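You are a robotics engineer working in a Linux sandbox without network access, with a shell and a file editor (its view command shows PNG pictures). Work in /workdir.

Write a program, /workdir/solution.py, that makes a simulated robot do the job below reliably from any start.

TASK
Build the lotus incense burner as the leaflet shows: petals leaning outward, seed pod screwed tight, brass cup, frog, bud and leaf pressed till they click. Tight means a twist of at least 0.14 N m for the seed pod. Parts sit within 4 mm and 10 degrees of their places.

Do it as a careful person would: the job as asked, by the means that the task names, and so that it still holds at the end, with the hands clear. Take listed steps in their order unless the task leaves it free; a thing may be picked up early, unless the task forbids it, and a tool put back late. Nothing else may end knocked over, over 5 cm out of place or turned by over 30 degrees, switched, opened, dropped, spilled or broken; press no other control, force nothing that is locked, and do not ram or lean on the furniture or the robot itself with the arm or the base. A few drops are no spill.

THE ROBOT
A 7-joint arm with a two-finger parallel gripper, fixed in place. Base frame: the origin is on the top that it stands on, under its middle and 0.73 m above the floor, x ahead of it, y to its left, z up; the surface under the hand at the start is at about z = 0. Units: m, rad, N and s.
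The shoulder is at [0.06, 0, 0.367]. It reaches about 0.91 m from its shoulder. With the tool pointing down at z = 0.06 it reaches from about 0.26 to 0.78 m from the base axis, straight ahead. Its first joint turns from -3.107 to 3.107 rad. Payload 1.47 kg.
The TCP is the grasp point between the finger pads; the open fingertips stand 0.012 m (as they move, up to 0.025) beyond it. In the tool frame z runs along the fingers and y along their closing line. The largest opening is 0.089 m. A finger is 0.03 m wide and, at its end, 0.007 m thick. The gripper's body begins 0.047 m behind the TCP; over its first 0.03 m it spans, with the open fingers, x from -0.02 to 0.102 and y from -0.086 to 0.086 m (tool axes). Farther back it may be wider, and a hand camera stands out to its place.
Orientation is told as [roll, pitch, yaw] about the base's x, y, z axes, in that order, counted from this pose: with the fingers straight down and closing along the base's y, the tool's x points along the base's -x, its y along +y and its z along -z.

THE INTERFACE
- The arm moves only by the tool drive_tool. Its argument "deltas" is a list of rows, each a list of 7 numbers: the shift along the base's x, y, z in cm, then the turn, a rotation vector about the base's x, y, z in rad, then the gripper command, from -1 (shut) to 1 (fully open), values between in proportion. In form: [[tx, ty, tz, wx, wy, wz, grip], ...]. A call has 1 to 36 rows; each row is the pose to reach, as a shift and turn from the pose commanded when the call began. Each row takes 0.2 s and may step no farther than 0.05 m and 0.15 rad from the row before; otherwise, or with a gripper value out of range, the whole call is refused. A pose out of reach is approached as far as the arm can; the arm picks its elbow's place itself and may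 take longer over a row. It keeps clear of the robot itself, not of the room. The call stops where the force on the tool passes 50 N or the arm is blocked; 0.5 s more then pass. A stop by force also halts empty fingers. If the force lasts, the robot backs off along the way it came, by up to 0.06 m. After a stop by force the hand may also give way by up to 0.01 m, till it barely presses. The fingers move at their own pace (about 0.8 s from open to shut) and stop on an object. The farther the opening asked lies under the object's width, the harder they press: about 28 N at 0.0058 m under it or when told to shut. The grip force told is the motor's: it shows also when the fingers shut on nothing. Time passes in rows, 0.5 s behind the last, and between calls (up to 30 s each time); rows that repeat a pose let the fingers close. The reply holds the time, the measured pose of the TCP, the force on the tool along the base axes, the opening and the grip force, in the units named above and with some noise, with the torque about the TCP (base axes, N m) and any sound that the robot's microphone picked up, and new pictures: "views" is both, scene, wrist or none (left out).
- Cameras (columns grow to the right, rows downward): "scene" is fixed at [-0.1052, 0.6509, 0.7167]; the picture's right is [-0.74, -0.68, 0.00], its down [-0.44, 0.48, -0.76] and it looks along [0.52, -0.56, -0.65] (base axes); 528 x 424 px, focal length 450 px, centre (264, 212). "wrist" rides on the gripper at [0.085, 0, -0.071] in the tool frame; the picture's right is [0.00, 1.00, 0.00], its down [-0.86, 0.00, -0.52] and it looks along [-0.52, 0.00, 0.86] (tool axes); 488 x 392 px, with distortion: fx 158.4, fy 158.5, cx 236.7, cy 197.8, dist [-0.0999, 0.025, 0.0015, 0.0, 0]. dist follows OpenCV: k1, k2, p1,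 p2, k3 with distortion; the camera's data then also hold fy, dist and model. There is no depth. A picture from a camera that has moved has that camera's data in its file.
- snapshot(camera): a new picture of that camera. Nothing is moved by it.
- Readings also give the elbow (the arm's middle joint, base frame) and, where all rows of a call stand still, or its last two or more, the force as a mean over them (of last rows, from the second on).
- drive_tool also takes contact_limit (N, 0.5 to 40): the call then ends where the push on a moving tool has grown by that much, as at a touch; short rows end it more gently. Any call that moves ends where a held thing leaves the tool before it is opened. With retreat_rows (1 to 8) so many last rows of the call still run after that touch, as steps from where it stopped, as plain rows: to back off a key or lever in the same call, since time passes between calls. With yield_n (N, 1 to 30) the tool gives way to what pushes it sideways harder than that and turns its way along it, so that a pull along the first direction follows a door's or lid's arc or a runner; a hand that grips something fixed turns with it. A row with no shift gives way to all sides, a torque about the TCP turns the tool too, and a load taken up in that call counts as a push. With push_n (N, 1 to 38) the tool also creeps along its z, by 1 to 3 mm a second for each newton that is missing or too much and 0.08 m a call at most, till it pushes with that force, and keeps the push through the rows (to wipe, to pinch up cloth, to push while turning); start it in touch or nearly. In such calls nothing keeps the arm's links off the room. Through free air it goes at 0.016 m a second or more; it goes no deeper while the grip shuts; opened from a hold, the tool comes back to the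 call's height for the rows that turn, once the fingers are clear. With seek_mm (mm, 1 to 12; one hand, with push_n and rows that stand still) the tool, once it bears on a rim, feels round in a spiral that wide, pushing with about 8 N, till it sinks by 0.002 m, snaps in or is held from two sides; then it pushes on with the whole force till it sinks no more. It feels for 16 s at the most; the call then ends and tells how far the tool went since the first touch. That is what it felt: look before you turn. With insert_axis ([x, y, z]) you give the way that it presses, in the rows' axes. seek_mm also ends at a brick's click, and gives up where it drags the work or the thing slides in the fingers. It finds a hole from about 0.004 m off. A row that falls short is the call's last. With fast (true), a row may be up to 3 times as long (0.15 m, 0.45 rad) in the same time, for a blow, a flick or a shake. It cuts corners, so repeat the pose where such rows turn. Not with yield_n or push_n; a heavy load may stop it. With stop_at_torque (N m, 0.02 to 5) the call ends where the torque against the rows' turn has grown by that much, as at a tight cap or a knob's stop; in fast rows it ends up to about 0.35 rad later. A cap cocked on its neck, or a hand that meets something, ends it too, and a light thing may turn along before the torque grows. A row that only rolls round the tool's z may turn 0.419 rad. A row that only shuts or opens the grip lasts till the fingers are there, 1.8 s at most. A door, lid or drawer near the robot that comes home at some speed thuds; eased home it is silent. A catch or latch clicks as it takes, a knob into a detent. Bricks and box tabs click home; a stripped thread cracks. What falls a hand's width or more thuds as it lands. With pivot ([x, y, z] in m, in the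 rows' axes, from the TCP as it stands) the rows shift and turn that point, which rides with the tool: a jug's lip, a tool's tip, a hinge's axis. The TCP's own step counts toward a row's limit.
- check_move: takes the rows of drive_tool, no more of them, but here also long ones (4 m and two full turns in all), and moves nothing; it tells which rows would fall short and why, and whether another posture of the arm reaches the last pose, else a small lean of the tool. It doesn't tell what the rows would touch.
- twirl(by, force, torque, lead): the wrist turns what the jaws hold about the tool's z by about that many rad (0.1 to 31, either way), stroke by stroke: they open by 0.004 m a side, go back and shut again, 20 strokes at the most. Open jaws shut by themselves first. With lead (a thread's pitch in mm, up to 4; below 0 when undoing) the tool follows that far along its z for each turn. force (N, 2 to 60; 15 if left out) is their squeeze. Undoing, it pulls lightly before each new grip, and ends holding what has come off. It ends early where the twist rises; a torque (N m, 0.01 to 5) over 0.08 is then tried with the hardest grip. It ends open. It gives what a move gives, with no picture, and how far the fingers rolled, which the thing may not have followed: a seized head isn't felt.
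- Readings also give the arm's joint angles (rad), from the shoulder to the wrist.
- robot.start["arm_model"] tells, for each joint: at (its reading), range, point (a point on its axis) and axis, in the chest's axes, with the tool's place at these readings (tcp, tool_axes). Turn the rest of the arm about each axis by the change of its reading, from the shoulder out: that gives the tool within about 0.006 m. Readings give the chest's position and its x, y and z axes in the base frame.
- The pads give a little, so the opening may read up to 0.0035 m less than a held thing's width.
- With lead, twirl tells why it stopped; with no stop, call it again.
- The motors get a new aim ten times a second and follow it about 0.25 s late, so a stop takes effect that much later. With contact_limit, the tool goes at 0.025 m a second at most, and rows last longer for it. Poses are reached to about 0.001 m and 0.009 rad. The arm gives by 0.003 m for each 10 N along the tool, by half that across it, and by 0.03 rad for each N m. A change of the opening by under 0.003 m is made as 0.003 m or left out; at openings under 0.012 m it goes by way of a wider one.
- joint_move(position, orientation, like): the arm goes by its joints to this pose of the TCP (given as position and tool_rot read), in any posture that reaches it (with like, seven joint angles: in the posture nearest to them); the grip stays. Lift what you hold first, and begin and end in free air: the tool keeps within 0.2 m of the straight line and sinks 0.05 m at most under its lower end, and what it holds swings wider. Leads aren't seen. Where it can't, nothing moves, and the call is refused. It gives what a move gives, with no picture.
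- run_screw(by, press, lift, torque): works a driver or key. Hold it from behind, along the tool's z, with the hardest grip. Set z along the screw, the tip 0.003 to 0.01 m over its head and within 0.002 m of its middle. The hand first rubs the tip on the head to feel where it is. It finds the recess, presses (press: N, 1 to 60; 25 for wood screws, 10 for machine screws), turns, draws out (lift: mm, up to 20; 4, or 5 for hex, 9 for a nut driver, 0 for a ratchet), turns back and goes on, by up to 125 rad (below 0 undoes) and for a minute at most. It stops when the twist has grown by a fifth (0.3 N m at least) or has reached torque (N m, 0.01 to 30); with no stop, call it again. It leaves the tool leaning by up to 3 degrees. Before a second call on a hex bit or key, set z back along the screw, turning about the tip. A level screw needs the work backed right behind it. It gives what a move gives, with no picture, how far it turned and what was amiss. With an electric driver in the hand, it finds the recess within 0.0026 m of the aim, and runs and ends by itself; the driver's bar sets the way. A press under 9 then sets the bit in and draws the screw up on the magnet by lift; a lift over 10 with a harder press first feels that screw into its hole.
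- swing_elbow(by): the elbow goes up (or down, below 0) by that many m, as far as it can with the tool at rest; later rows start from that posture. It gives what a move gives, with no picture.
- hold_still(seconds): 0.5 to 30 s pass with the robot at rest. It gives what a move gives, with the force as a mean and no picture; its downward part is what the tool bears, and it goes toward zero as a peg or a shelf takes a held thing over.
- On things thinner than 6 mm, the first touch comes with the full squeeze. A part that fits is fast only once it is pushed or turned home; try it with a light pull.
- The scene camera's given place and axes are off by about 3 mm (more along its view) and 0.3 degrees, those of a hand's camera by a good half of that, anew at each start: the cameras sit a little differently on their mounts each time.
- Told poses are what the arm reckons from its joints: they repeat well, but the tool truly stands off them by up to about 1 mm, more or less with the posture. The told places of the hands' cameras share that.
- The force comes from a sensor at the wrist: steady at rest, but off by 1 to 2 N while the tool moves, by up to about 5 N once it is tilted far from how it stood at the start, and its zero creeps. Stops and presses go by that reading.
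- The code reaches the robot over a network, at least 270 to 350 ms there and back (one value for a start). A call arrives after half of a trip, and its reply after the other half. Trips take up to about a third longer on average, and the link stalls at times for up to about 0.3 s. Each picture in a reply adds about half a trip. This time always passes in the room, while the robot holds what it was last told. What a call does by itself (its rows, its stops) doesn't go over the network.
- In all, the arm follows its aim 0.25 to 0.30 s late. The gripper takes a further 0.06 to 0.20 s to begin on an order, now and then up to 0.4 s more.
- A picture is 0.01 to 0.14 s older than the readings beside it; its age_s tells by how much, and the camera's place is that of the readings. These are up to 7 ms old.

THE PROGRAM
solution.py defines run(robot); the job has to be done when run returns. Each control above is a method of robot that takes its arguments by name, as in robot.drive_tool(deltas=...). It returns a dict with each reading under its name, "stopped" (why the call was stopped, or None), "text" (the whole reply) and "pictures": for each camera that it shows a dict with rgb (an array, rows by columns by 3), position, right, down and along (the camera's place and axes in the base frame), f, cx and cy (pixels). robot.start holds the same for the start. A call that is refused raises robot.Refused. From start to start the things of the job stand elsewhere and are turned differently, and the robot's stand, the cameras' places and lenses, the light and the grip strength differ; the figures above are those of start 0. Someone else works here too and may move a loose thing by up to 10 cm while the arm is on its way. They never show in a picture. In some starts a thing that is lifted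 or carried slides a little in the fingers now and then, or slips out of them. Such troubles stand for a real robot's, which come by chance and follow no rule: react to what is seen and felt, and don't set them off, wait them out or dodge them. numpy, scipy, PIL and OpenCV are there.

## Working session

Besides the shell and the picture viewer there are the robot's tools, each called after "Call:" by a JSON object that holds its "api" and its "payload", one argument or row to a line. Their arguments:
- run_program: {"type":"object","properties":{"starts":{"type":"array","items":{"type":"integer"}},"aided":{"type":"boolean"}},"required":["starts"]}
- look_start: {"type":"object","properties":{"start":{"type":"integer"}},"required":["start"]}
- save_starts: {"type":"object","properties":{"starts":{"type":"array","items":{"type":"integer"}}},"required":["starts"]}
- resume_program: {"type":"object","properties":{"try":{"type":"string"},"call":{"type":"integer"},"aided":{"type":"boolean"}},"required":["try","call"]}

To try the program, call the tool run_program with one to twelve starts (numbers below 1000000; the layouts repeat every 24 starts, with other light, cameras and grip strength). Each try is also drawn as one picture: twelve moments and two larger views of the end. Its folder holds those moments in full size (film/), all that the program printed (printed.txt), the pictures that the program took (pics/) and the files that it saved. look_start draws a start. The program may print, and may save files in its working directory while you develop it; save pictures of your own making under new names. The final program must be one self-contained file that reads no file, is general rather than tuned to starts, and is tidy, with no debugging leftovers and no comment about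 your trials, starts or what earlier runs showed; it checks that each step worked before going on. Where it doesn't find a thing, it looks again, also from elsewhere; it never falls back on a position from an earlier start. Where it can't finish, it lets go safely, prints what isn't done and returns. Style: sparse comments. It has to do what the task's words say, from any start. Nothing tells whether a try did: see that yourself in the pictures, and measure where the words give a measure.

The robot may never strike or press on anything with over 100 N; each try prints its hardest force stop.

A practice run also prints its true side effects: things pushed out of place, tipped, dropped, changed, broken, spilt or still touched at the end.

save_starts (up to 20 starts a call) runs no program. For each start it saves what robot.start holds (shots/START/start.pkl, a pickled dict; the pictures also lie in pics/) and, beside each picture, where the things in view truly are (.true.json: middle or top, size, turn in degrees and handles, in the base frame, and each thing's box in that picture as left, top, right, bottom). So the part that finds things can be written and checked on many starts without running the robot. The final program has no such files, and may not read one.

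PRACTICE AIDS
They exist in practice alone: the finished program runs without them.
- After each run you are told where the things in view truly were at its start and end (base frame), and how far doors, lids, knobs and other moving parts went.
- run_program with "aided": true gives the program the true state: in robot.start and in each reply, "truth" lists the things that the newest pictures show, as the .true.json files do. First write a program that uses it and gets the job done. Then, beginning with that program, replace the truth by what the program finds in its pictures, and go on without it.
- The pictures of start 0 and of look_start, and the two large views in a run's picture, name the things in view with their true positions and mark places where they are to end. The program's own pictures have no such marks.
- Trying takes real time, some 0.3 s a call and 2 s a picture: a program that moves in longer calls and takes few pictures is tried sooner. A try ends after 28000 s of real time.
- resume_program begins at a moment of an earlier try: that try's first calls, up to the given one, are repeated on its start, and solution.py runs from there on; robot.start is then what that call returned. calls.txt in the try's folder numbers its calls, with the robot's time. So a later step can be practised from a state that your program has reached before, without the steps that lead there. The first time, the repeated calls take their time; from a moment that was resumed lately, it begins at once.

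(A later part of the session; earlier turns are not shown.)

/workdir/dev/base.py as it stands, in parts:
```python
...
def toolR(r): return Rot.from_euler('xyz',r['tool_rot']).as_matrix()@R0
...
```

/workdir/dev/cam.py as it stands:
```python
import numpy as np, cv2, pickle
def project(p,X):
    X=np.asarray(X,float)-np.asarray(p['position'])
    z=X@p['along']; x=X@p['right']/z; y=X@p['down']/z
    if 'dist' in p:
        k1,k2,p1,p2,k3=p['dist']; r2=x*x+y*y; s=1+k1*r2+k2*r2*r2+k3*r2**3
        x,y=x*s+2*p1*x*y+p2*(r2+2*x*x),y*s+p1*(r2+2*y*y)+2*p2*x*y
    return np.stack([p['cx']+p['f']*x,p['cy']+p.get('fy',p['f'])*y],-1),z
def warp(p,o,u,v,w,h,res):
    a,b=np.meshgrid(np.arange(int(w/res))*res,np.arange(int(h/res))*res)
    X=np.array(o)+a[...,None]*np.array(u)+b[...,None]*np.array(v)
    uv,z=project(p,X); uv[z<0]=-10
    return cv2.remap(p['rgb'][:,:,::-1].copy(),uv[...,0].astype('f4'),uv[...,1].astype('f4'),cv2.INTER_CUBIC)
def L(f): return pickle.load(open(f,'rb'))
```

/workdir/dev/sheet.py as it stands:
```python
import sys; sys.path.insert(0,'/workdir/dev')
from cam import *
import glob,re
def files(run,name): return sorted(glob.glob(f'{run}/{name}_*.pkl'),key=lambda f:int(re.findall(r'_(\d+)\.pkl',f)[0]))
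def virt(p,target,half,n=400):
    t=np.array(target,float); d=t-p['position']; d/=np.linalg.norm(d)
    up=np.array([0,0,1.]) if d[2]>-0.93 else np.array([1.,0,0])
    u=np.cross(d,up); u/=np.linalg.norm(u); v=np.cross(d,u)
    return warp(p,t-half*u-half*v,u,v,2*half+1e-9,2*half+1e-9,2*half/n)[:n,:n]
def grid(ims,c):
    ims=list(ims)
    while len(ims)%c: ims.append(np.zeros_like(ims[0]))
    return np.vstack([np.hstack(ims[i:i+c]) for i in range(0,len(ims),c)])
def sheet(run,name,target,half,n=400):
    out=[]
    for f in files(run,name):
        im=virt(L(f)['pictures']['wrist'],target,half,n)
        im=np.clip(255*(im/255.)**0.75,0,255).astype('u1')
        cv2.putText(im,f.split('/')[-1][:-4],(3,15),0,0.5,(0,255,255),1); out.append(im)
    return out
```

View /workdir/view/a.png

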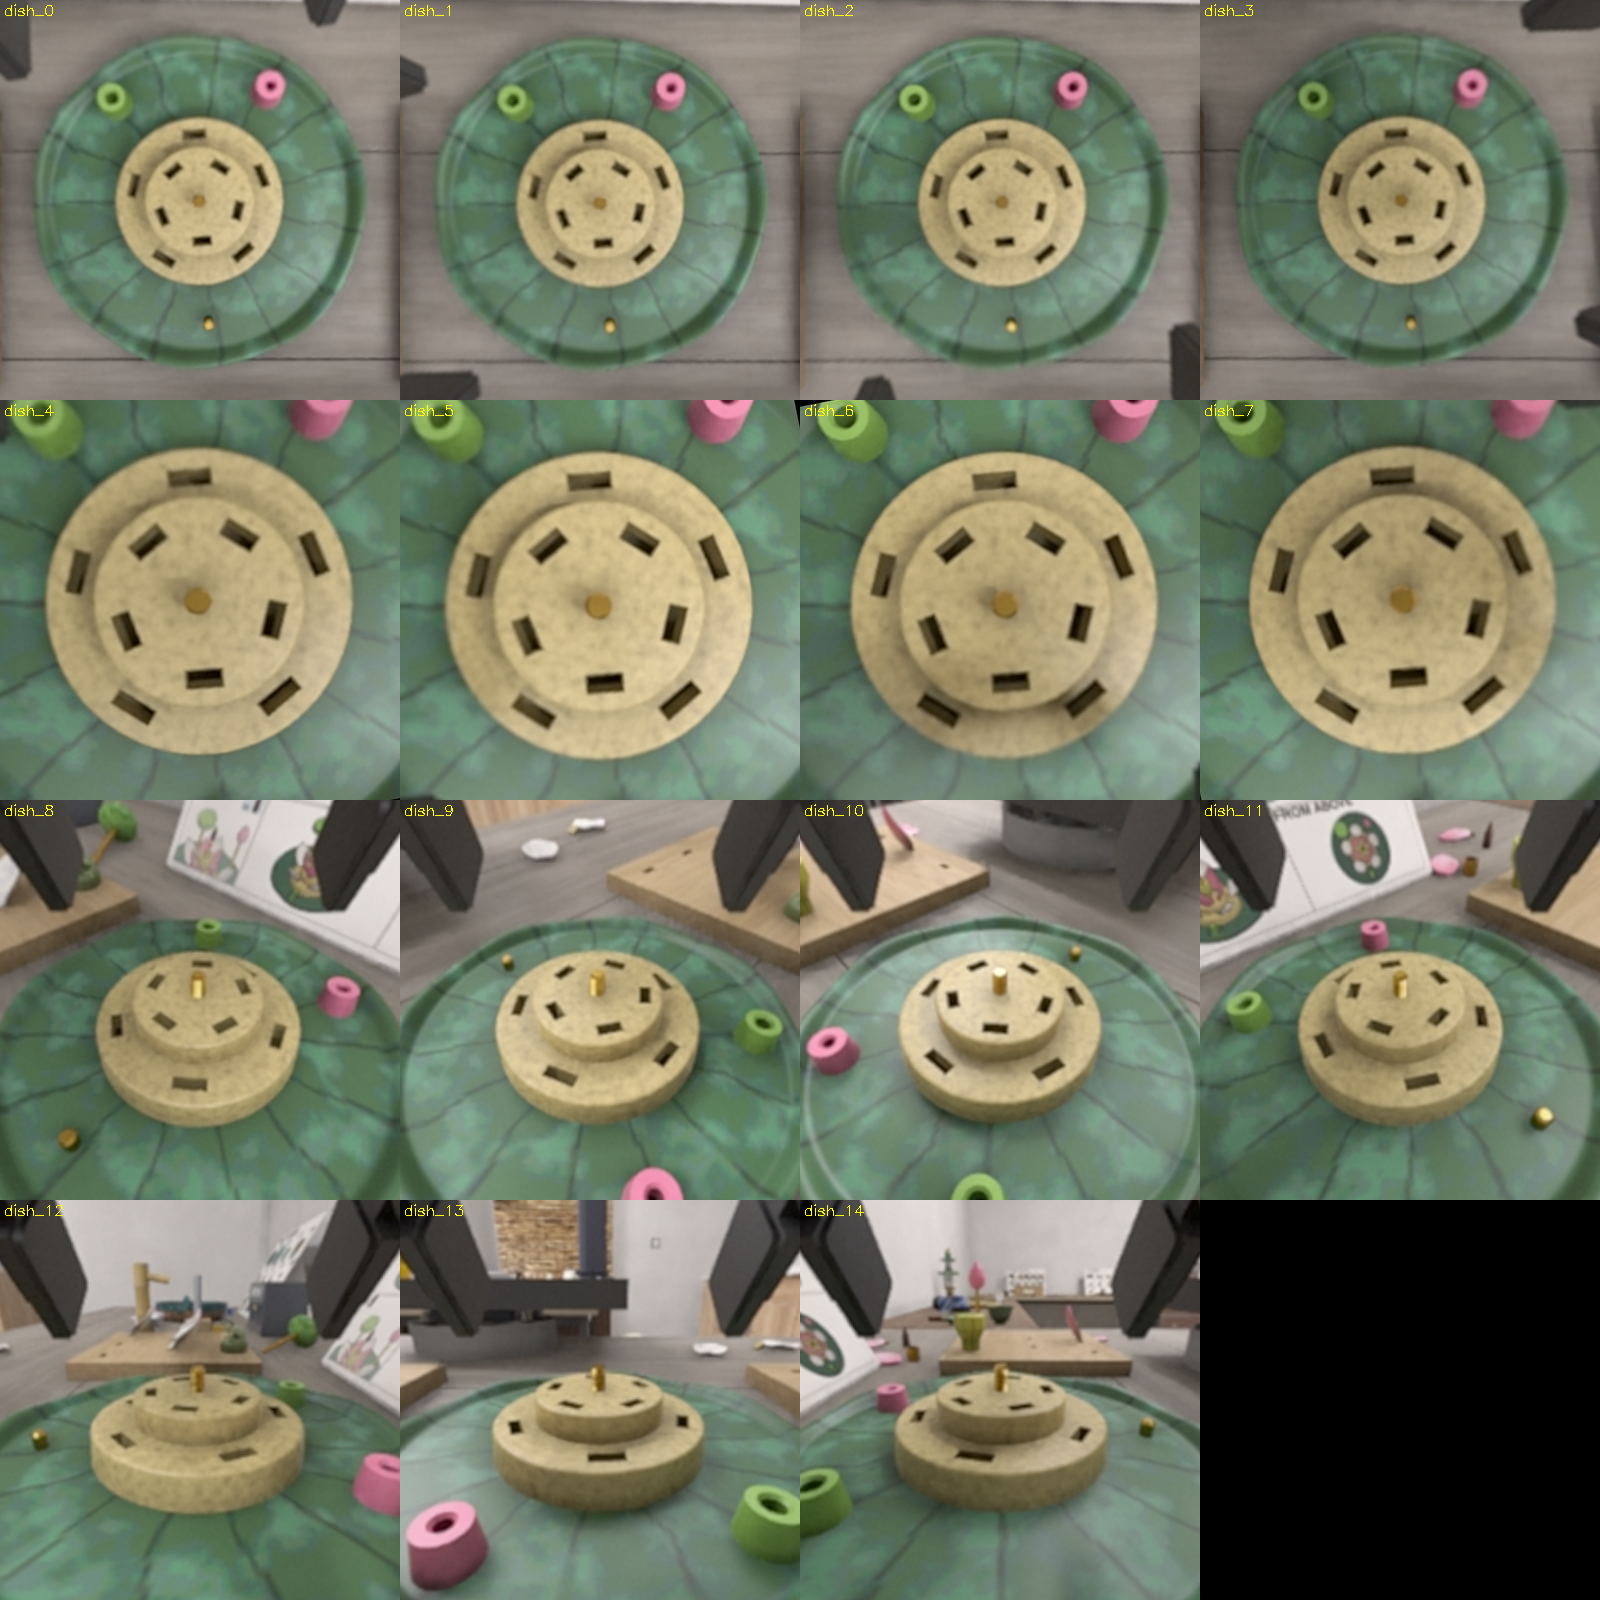

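View /workdir/view/b.png

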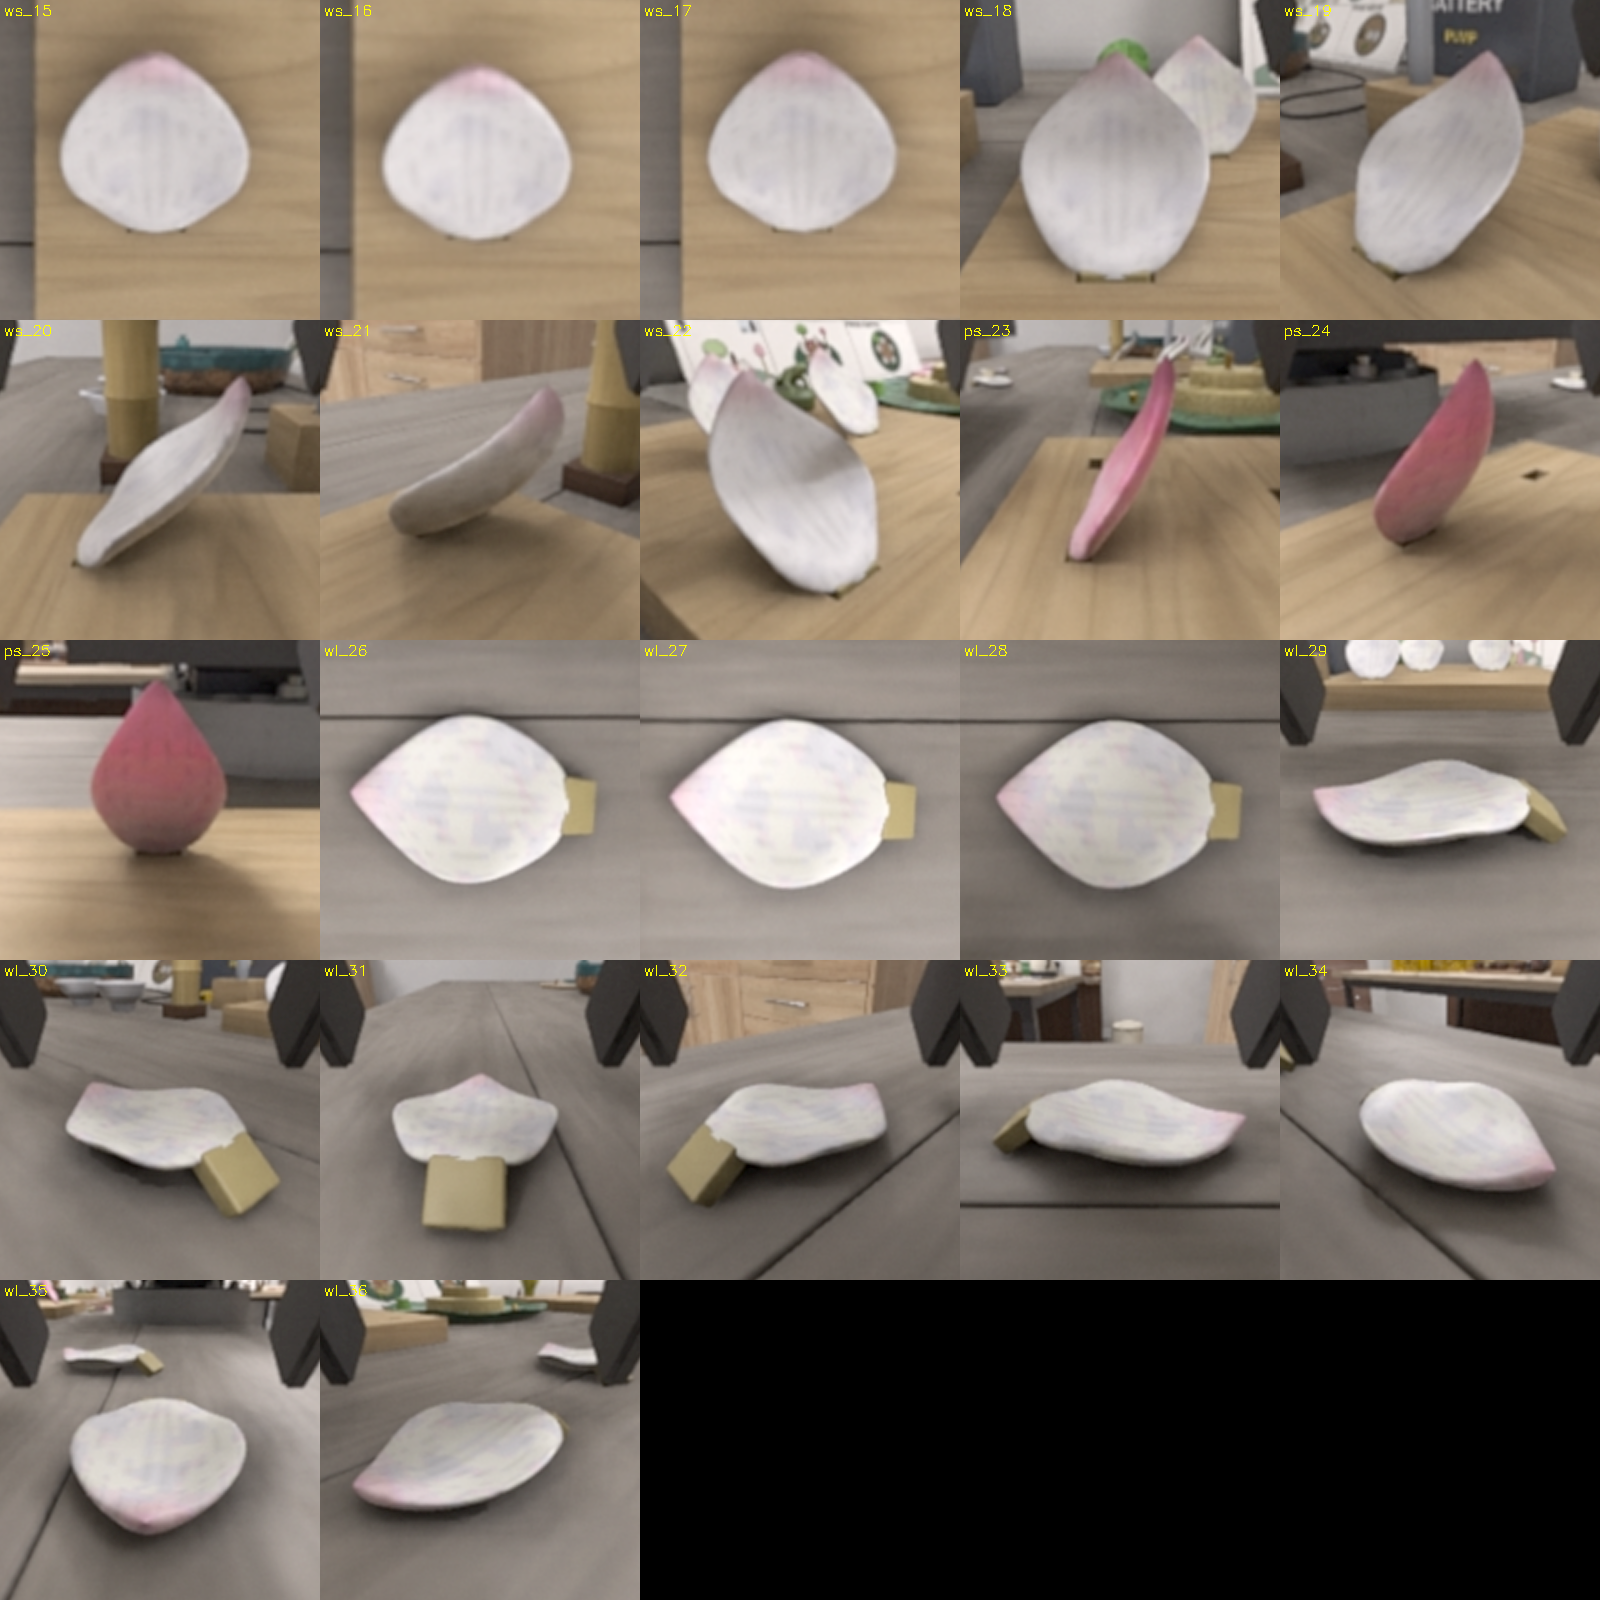

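View /workdir/view/c.png

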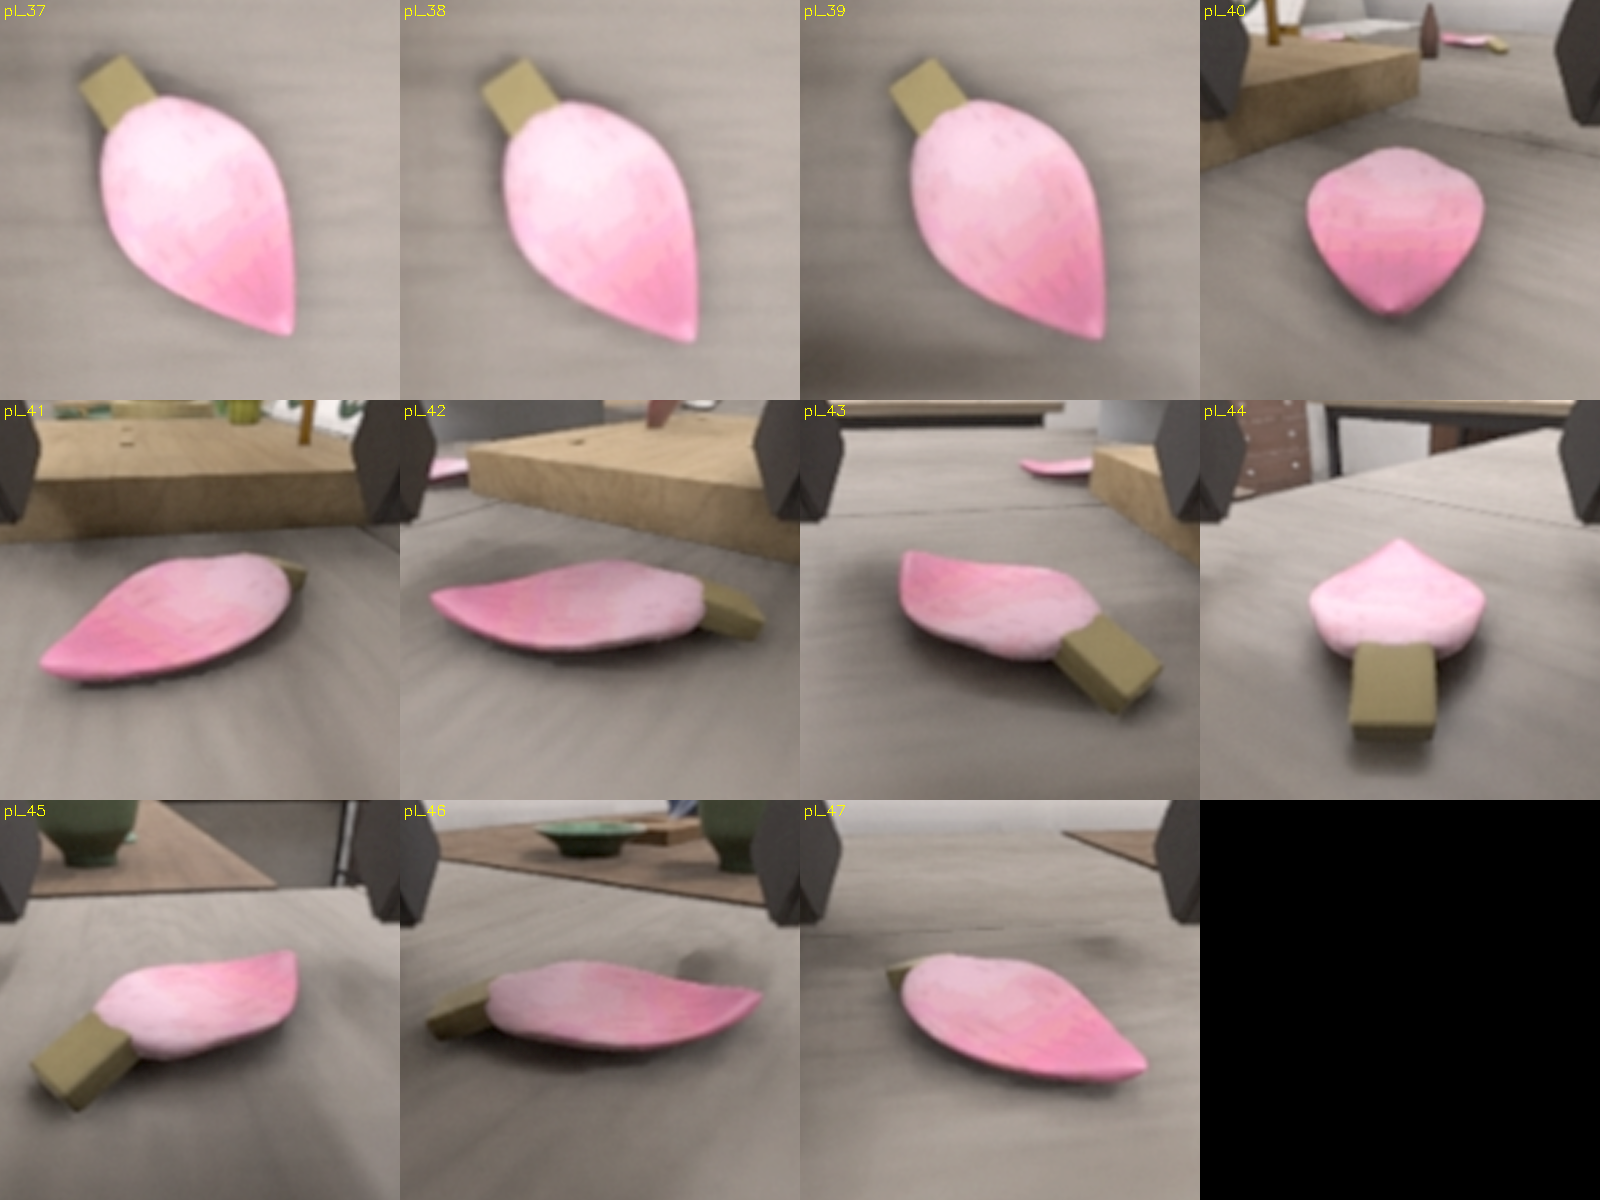

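```bash
cd /workdir; python3 -c "
import sys; sys.path.insert(0,'dev')
from sheet import *
r='runs/006_start10'
n=300
cv2.imwrite('view/a.png',grid(sheet(r,'frog',[0.383,0.39,0.036],0.028,n)+sheet(r,'pod',[0.378,-0.025,0.041],0.03,n)+sheet(r,'cup',[0.458,-0.05,0.01],0.02,n)+sheet(r,'cone',[0.495,-0.142,0.017],0.025,n)+sheet(r,'bud',[0.378,-0.138,0.08],0.065,n)+sheet(r,'leaf',[0.475,0.496,0.015],0.06,n),5))
"
```

```text
(no output)
```

View /workdir/view/a.png

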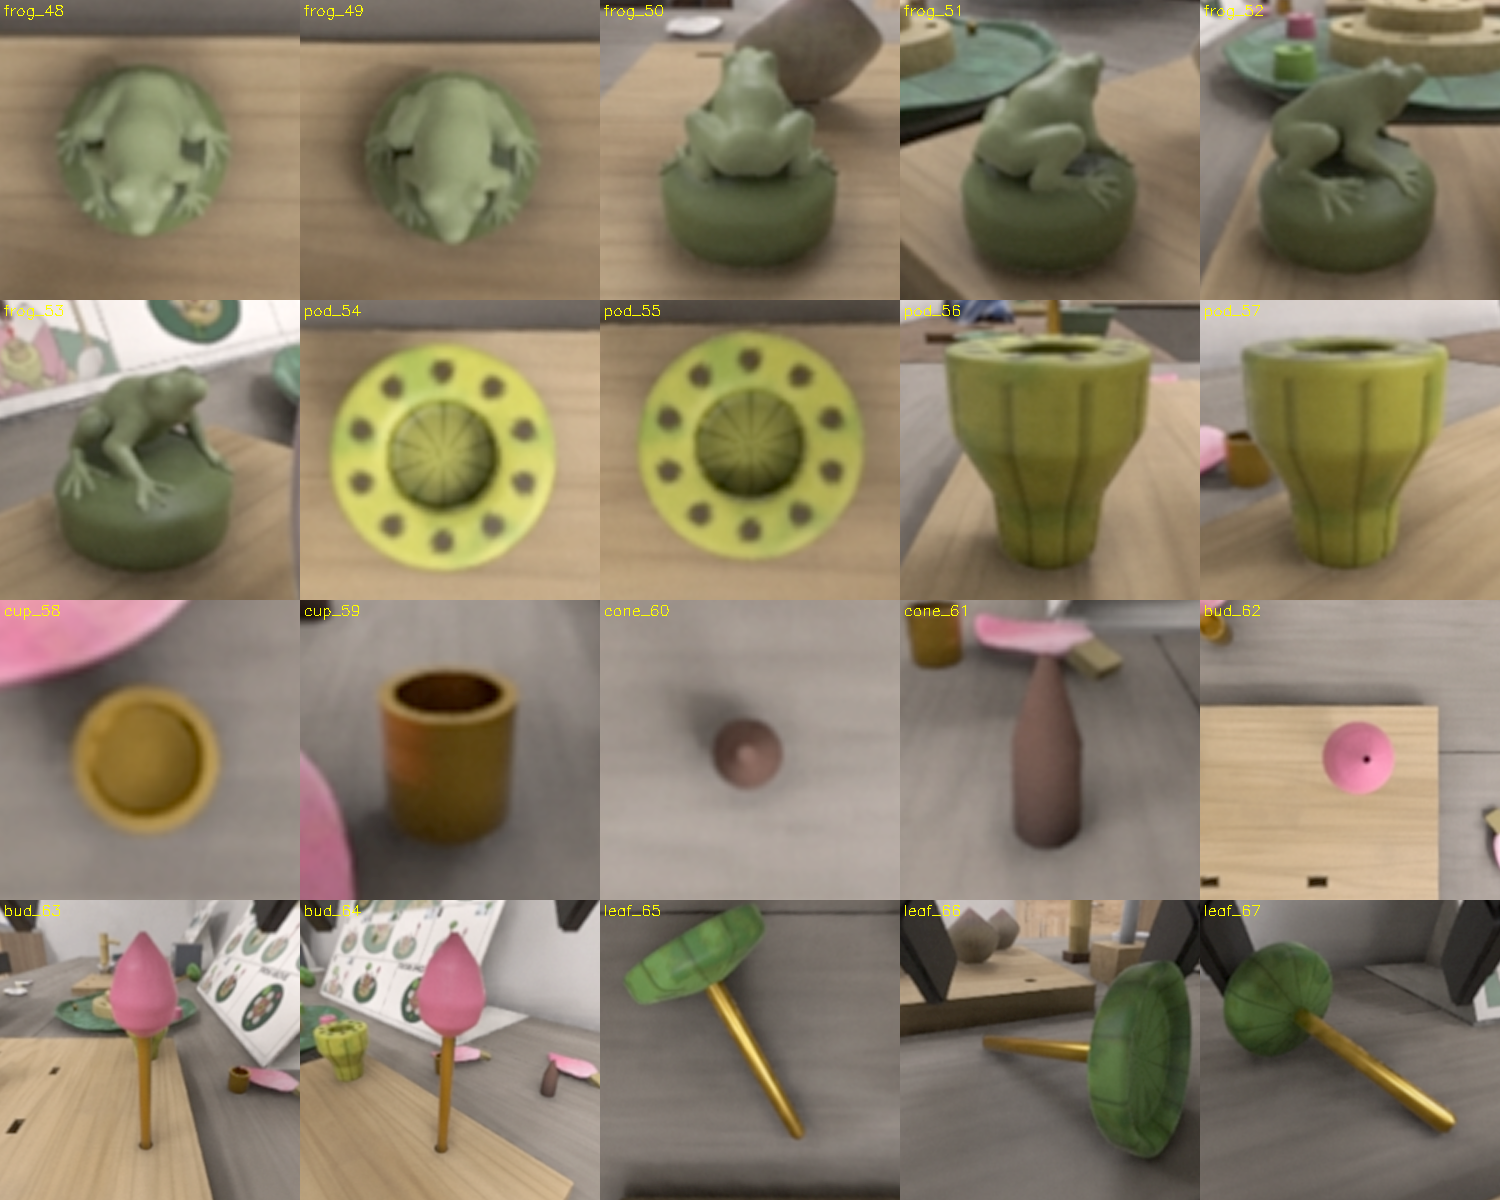

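```bash
cd /workdir
python3 -c "
import sys; sys.path.insert(0,'dev')
from sheet import *
from base import *
np.set_printoptions(precision=4,suppress=True,linewidth=150)
out=[]
for f in sorted(glob.glob('runs/006_start10/*.pkl')):
    r=L(f); p=r['pictures']['wrist']; R=toolR(r)
    C=np.stack([p['right'],p['down'],p['along']],1)
    out.append(np.r_[R.T@(p['position']-r['position'])*1000,Rot.from_matrix(CAMR.T@R.T@C).as_rotvec()*1000])
out=np.array(out); print(out.mean(0),out.std(0))
for s in range(8):
    r=L(f'shots/{s}/start.pkl'); p=r['pictures']['wrist']; R=toolR(r)
    C=np.stack([p['right'],p['down'],p['along']],1)
    print(R.T@(p['position']-r['position'])*1000,Rot.from_matrix(CAMR.T@R.T@C).as_rotvec()*1000,p['f'],p['fy'],p['cx'],p['cy'],p['dist'])
ims=[]
for s in range(24):
    ims.append(cv2.resize(L(f'shots/{s}/start.pkl')['pictures']['wrist']['rgb'][:,:,::-1],None,fx=0.54,fy=0.54,interpolation=cv2.INTER_AREA))
cv2.imwrite('view/a.png',grid(ims,6))
"
```

```text
[ 85.185    0.0351 -70.2878   0.8611  -0.5915   0.5126] [0.2889 0.3042 0.2    0.9149 0.9037 0.7048]
[ 84.8996  -0.2698 -70.3   ] [-0.     -0.2026  0.1969] 158.4 158.5 236.7 197.8 [-0.0999  0.025   0.0015  0.      0.    ]
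[ 84.6607  -0.4304 -70.2695] [ 0.6623  1.2601 -1.0987] 158.4 158.5 236.7 197.8 [-0.0999  0.025   0.0015  0.      0.    ]
[ 84.8408  -0.7    -70.3305] [1.2756 0.9123 0.7953] 158.4 158.5 236.7 197.8 [-0.0999  0.025   0.0015  0.      0.    ]
[ 84.7802  -0.0981 -69.9618] [ 1.5038  1.5006 -0.824 ] 158.4 158.5 236.7 197.8 [-0.0999  0.025   0.0015  0.      0.    ]
[ 85.6988   0.6714 -70.    ] [-0.1374 -0.5358  1.0446] 158.4 158.5 236.7 197.8 [-0.0999  0.025   0.0015  0.      0.    ]
[ 84.7994  -0.3696 -70.1   ] [1.8874 0.3699 1.0759] 158.4 158.5 236.7 197.8 [-0.0999  0.025   0.0015  0.      0.    ]
[ 84.6   0.1 -70.2] [ 1.9722 -0.6264  0.3031] 158.4 158.5 236.7 197.8 [-0.0999  0.025   0.0015  0.      0.    ]
[ 84.9391   0.4696 -69.8303] [-0.9442 -0.6161 -0.9162] 158.4 158.5 236.7 197.8 [-0.0999  0.025   0.0015  0.      0.    ]
```

View /workdir/view/a.png

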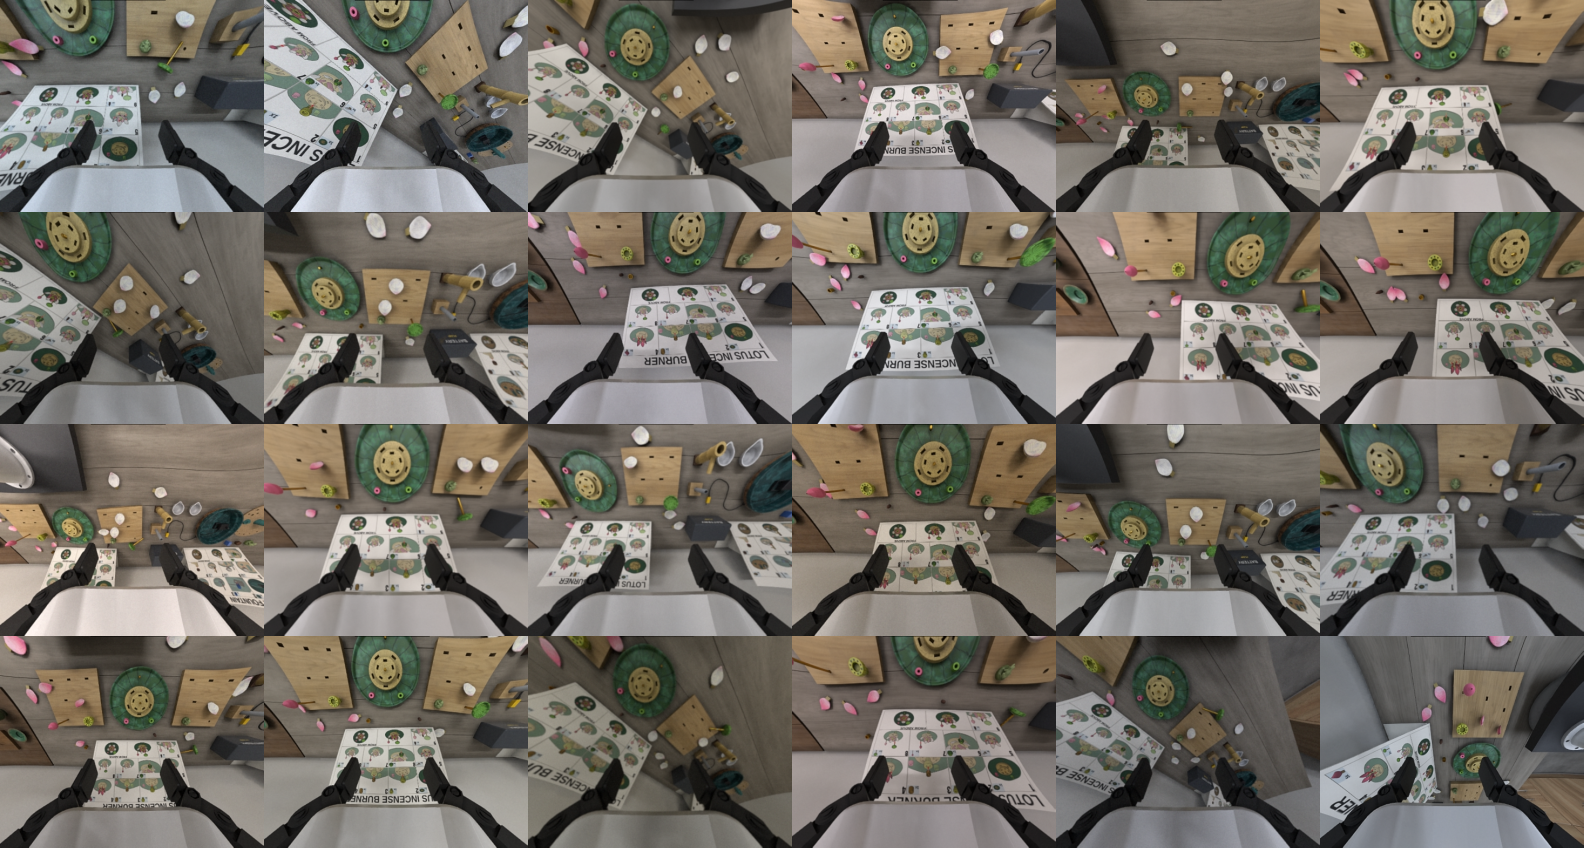

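```bash
cd /workdir; cat > dev/fit.py <<'EOF'
import numpy as np, cv2, pickle
from scipy.interpolate import PchipInterpolator as Pchip
def rot(v): return cv2.Rodrigues(np.asarray(v,float))[0]
def unit(v): return v/(np.linalg.norm(v,axis=-1,keepdims=True)+1e-12)
def pose(R=np.eye(3),p=(0,0,0)):
    T=np.eye(4); T[:3,:3]=R; T[:3,3]=p; return T
def twist(d): return pose(rot(d[3:6]),d[:3])
def put(T,X): return np.asarray(X)@T[:3,:3].T+T[:3,3]
inv=np.linalg.inv
class View:
    def __init__(s,p):
        s.rgb=p['rgb']; s.img=p['rgb'].astype('f4')
        C=np.stack([p['right'],p['down'],p['along']],1); u,_,vt=np.linalg.svd(C)
        s.told=pose(u@vt,p['position']); s.T=s.told
        s.k=np.array([p['f'],p.get('fy',p['f']),p['cx'],p['cy'],*p.get('dist',[0]*5)][:8],float)
    def px(s,X,T=None,k=None):
        T=s.T if T is None else T
        fx,fy,cx,cy,k1,k2,p1,p2=s.k if k is None else k
        Y=(np.asarray(X)-T[:3,3])@T[:3,:3]; z=np.maximum(Y[...,2],1e-3)
        x,y=Y[...,0]/z,Y[...,1]/z; r2=x*x+y*y; g=1+k1*r2+k2*r2*r2
        return np.stack([cx+fx*(x*g+2*p1*x*y+p2*(r2+2*x*x)),cy+fy*(y*g+p1*(r2+2*y*y)+2*p2*x*y)],-1)
    def at(s,uv,img=None):
        uv=np.clip(uv,-1e4,1e4).astype('f4')
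        return cv2.remap(s.img if img is None else img,uv[...,0],uv[...,1],cv2.INTER_CUBIC,borderMode=cv2.BORDER_REPLICATE)
class Shape:
    def __init__(s,*grids):
        s.grids=grids; M=[]
        for k,g in enumerate(grids):
            h=np.roll(g,-1,1)
            n=unit(np.cross(h[:-1]-g[1:],h[1:]-g[:-1]))
            for a,b,n1,n2 in ((g[1:-1],h[1:-1],n[:-1],n[1:]),(g[:-1],g[1:],np.roll(n,1,1),n)):
                M.append(np.concatenate([(a+b)/2,b-a,n1,n2,np.full(a.shape[:2]+(1,),k)],-1).reshape(-1,13))
        M=np.vstack(M); s.mid,s.vec,s.n1,s.n2,s.part=M[:,:3],M[:,3:6],M[:,6:9],M[:,9:12],M[:,12].astype(int)
    def draw(s,v,T,mask,o,z,val=1):
        for g in s.grids:
            q=np.round((v.px(put(T,g))-o)*z*16).astype('i4')
            for i in range(len(q)-1): cv2.fillConvexPoly(mask,cv2.convexHull(q[i:i+2].reshape(-1,2)),val,shift=4)
    def outline(s,v,T):
        d=unit(s.mid-put(inv(T),v.T[:3,3])); f1=(s.n1*d).sum(1); f2=(s.n2*d).sum(1)
        i=np.flatnonzero(f1*f2<0)
        n=unit(np.abs(f2[i,None])*s.n1[i]+np.abs(f1[i,None])*s.n2[i])
        t=unit(np.cross(d[i],n))
        uv=v.px(put(T,s.mid[i])); tt=v.px(put(T,s.mid[i]+1e-4*t))-uv; nn=v.px(put(T,s.mid[i]+1e-4*n))-uv
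        w=np.abs((s.vec[i]*t).sum(1))*np.linalg.norm(tt,axis=1)*1e4
        m=unit(tt[:,::-1]*[1,-1]); m*=np.sign((m*nn).sum(1))[:,None]
        o=uv.min(0)-6; z=3; sz=np.minimum((uv.max(0)+6-o)*z,2500).astype(int)
        mask=np.zeros(sz[::-1],'u1'); s.draw(v,T,mask,o,z)
        q=np.clip(np.round((uv+1.0*m-o)*z).astype(int),0,sz-1)
        ok=(mask[q[:,1],q[:,0]]==0)&(w>0.15)
        return i[ok],uv[ok],m[ok],w[ok]
def resample(P,step):
    P=np.array(P,float); out=[P[0]]
    for a,b in zip(P[:-1],P[1:]):
        n=max(1,int(np.ceil(np.linalg.norm(b-a)/step-1e-9))); out+=[a+(b-a)*k/n for k in range(1,n+1)]
    return np.array(out)
def lathe(prof,n=32,step=2.0,counts=None):
    P=np.array(prof,float)
    if counts is None: P=resample(P,step)
    else: P=np.vstack([P[:1]]+[a+(b-a)*np.arange(1,c+1)[:,None]/c for a,b,c in zip(P[:-1],P[1:],counts)])
    a=np.arange(n)*2*np.pi/n; r=P[:,:1]*(1+(np.pi/n)**2/3)
    return np.stack([r*np.cos(a),r*np.sin(a),P[:,1:]+0*a],-1)/1000
def box(sx,sy,z0,z1,nx=3,ny=6,nz=6):
    c=np.array([(1,-1),(1,1),(-1,1),(-1,-1),(1,-1)])*[sx/2,sy/2]
    ring=np.vstack([a+(b-a)*np.arange(k)[:,None]/k for a,b,k in zip(c[:-1],c[1:],(ny,nx,ny,nx))])
    zs=np.r_[z0,np.linspace(z0,z1,nz+1),z1]; sc=np.r_[0.01,np.ones(nz+1),0.01]
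    return np.concatenate([ring*sc[:,None,None],zs[:,None,None]+0*ring[:,:1]],-1)/1000
def edges(v,uv,m,reach,sign=None):
    t=np.arange(-reach-2,reach+2.01,0.5)
    q=uv[:,None]+t[:,None]*m[:,None]; s=m[:,None,::-1]*[0.7,-0.7]
    P=(v.at(q)+v.at(q+s)+v.at(q-s))/3
    G=P[:,2:]-P[:,:-2]; t=t[1:-1]
    if sign is None:
        L=G.mean(-1,keepdims=True); g=np.sqrt(L[...,0]**2+3*((G-L)**2).sum(-1))
    else: g=np.maximum(G@np.array(sign,'f4'),0)
    pk=(g[:,1:-1]>=g[:,2:])&(g[:,1:-1]>g[:,:-2])&(np.abs(t[1:-1])<=reach)
    sc=pk*g[:,1:-1]*np.exp(-0.5*(t[1:-1]/reach)**2)
    k=sc.argmax(1)+1; r=np.arange(len(k)); a,b,c=g[r,k-1],g[r,k],g[r,k+1]
    off=t[k]+0.25*(a-c)/np.minimum(a-2*b+c,-1e-6)
    h,w=v.img.shape[:2]; inside=(uv>4).all(1)&(uv[:,0]<w-5)&(uv[:,1]<h-5)
    st=b*(sc.max(1)>0)*inside
    return np.where(st>0,off,0),st
def gn(fun,x,prior,x0,scale=0.4,its=3,eps=None):
    x=x.copy(); prior=np.asarray(prior,float)
    for _ in range(its):
        r,w=fun(x)
        J=np.stack([(fun(x+np.eye(len(x))[k]*prior[k]*1e-3)[0]-r)/1e-3 for k in range(len(x))],1)
        W=w/(1+(r/scale)**2)/0.5**2
        H=J.T@(W[:,None]*J)+np.eye(len(x))
        x-=prior*np.linalg.solve(H,J.T@(W*r)+(x-x0)/prior)
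    return x,prior*np.sqrt(np.diag(inv(H)))
def overlay(v,sets,z=5,pad=10):
    allp=np.vstack([s[0] for s in sets]); lo=np.maximum(allp.min(0)-pad,0); hi=np.minimum(allp.max(0)+pad,v.img.shape[1::-1])
    c=(lo+hi)/2; half=(hi-lo).max()/2; N=z; k=N/(2*half)
    M=np.array([[k,0,N/2-k*c[0]],[0,k,N/2-k*c[1]]])
    im=cv2.warpAffine(v.rgb[:,:,::-1].copy(),M,(N,N),flags=cv2.INTER_CUBIC)
    for uv,col in sets:
        for p in uv@M[:,:2].T+M[:,2]: cv2.circle(im,tuple(int(round(x*16)) for x in np.clip(p,-1e4,1e4)),16,col,-1,cv2.LINE_AA,4)
    return im
EOF
cat > dev/fitdish.py <<'EOF'
import sys; sys.path.insert(0,'/workdir/dev')
from sheet import files,grid,L
from fit import *
np.set_printoptions(precision=2,suppress=True,linewidth=170)
run=sys.argv[1]
V=[View(L(f)['pictures']['wrist']) for f in files(run,'dish')]
names='r_up z_up w_up l_up r_lo z_lo w_lo l_lo R_lo R_up stud_r stud_z gx gy gz gr px py pz pr pegx pegr pegz gR pR hole'.split()
g0=np.array([24.5,44,5.3,12,43.5,30,5.3,15,54,33.5,3.5,55, 68,67,26,8, 68,-67,26,8, -95,3,21,11,11,3.5],float)
def slots(g):
    P=[];N=[]
    for r,z,w,l,a0 in ((*g[0:4],np.pi),(*g[4:8],0)):
        for k in range(5):
            R=rot([0,0,a0+k*2*np.pi/5])
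            for sg in (1,-1):
                for u in np.linspace(-.33,.33,5): P.append(R@[r+sg*w/2,u*l,z]); N.append(R@[sg,0,0])
                for u in (-.13,.13): P.append(R@[r+u*w,sg*l/2,z]); N.append(R@[0,sg,0])
    for x,y,z in (g[12:15],g[16:19]):
        for a in np.arange(12)*np.pi/6: P.append([x+g[25]*np.cos(a),y+g[25]*np.sin(a),z]); N.append([np.cos(a),np.sin(a),0])
    return np.array(P)/1000,np.array(N)
def shape(g):
    hub=lathe([(g[8],16),(g[8],g[5]-1.5),(g[8]-.45,g[5]-.45),(g[8]-1.5,g[5]),(g[9],g[5]),(g[9],g[1]-1.5),(g[9]-.45,g[1]-.45),(g[9]-1.5,g[1]),(g[10],g[1]),(g[10],g[11]),(.01,g[11])],96,counts=[6,1,1,2,6,1,1,2,5,1])
    sock=lambda x,y,z,r,R: lathe([(R,14),(r,z-.5),(r-.5,z),(.01,z)],24,counts=[6,1,1])+np.array([x,y,0])/1000
    return Shape(hub,sock(*g[12:16],g[23]),sock(*g[16:20],g[24]),lathe([(g[21],14),(g[21],g[22]),(.01,g[22])],12,counts=[3,1])+[g[20]/1000,0,0])
nv=len(V); ng=len(g0)
x0=np.r_[g0,np.zeros(6+6+8),np.zeros(6*nv)]
prior=np.r_[np.ones(ng)*5,[2e-3]*3,[4e-3]*3,3e-3,3e-3,1e-6,1e-6,1e-6,0.03,[1,1,1,1,.01,.005,.001,.001],np.tile([3e-4]*3+[1e-3]*3,nv)]
T0=pose(rot([0,0,np.radians(float(sys.argv[4])+90)]),[float(sys.argv[2]),float(sys.argv[3]),0])
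def un(x): return x[:ng],x[ng:ng+6],T0@twist(x[ng+6:ng+12]),x[ng+12:ng+20],x[ng+20:].reshape(-1,6)
k0=V[0].k.copy(); x=x0.copy()
for it,reach in enumerate([5,5,4,3,3,2,2,1.5,1.5]):
    g,cam,T,dk,dv=un(x); S=shape(g); P,N=slots(g); obs=[]
    for v,d in zip(V,dv):
        v.T=v.told@twist(cam)@twist(d); v.k=k0+dk
        i,uv,m,w=S.outline(v,T); keep=S.mid[i,2]>0.0175; i,uv,m,w=i[keep],uv[keep],m[keep],w[keep]
        o,st=edges(v,uv,m,reach)
        u2=v.px(put(T,P)); tt=v.px(put(T,P+1e-4*np.cross([0,0,1],N)))-u2; m2=unit(tt[:,::-1]*[1,-1]); m2*=np.sign((m2*(v.px(put(T,P+1e-4*N))-u2)).sum(1))[:,None]
        o2,s2=edges(v,u2,m2,min(reach,3),[.33,.33,.33])
        steep=-unit(T[:3,3]-v.T[:3,3])[2]>0.6
        obs.append((i,uv+o[:,None]*m,m,np.minimum(w,2)/2*np.clip(st/20,0,1),u2+o2[:,None]*m2,m2,np.clip(s2/30,0,1)**2*steep))
    cache={}
    def fun(x):
        g,cam,T,dk,dv=un(x); key=g.tobytes()
        if key not in cache: cache[key]=shape(g).mid,slots(g)[0]
        mid,P=cache[key]; R=[];W=[]
        for v,d,(i,q,m,w,q2,m2,w2) in zip(V,dv,obs):
            C=v.told@twist(cam)@twist(d)
            R+=[((v.px(put(T,mid[i]),C,k0+dk)-q)*m).sum(1),((v.px(put(T,P),C,k0+dk)-q2)*m2).sum(1)]; W+=[w,w2]
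        return np.concatenate(R),np.concatenate(W)
    x,sd=gn(fun,x,prior,x0,scale=max(0.3,reach/4),its=2)
    r,w=fun(x); print(it,np.median(np.abs(r[w>.3])))
g,cam,T,dk,dv=un(x)
print(' '.join(f'{n}={a:.2f}({b:.2f})' for n,a,b in zip(names,g,sd)))
print('cam',cam*1000,sd[ng:ng+6]*1000,'\ndish',T[:3,3]*1000,np.degrees(np.arctan2(T[1,0],T[0,0])),'\ndk',dk*[1,1,1,1,1000,1000,1000,1000],sd[ng+12:ng+20]); print(dv.std(0)*1000)
pickle.dump((cam,dk),open(run+'/cam.cal','wb'))
ims=[]
for v,ob in zip(V,obs):
    ims.append(overlay(v,[(v.px(put(T,shape(g).mid[ob[0]])),(0,0,255)),(v.px(put(T,slots(g)[0])),(255,255,0))],520))
cv2.imwrite('/workdir/view/a.png',grid([ims[k] for k in (0,4,6,8,10,13)],3))
EOF
time python3 dev/fitdish.py runs/006_start10 0.34 0.184 -85
```

```text
0 0.14067072480841336
1 0.1180995382664374
2 0.11131739517228889
3 0.10800926713386375
4 0.1100909452071679
5 0.101542804917888
6 0.10181065504036568
7 0.09901425329590004
8 0.09906500607678159
r_up=25.47(0.10) z_up=40.68(0.36) w_up=5.92(0.05) l_up=11.98(0.08) r_lo=45.95(0.19) z_lo=26.67(0.33) w_lo=5.95(0.05) l_lo=15.99(0.10) R_lo=57.13(0.23) R_up=35.09(0.24) stud_r=3.72(0.23) stud_z=53.68(0.46) gx=67.78(0.34) gy=68.28(0.32) gz=24.59(0.46) gr=8.45(0.34) px=69.65(0.31) py=-68.67(0.30) pz=25.58(0.39) pr=10.03(0.18) pegx=-94.91(0.47) pegr=3.76(0.25) pegz=18.11(0.54) gR=13.36(0.50) pR=10.79(0.31) hole=6.01(0.15)
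cam [-0.89 -0.18 -1.45  0.29 -0.84 -0.74] [0.21 0.36 0.56 2.86 2.34 1.5 ] 
dish [339.13 183.75  -0.  ] 4.465878004193749 
dk [ 0.07  0.06 -0.26 -0.05 -4.41  0.93 -0.18  0.46] [0.49 0.51 0.41 0.5  0.   0.   0.   0.  ]
[0.1  0.1  0.1  0.19 0.15 0.12]
real	0m5.595s
user	0m7.306s
sys	0m0.222s
```

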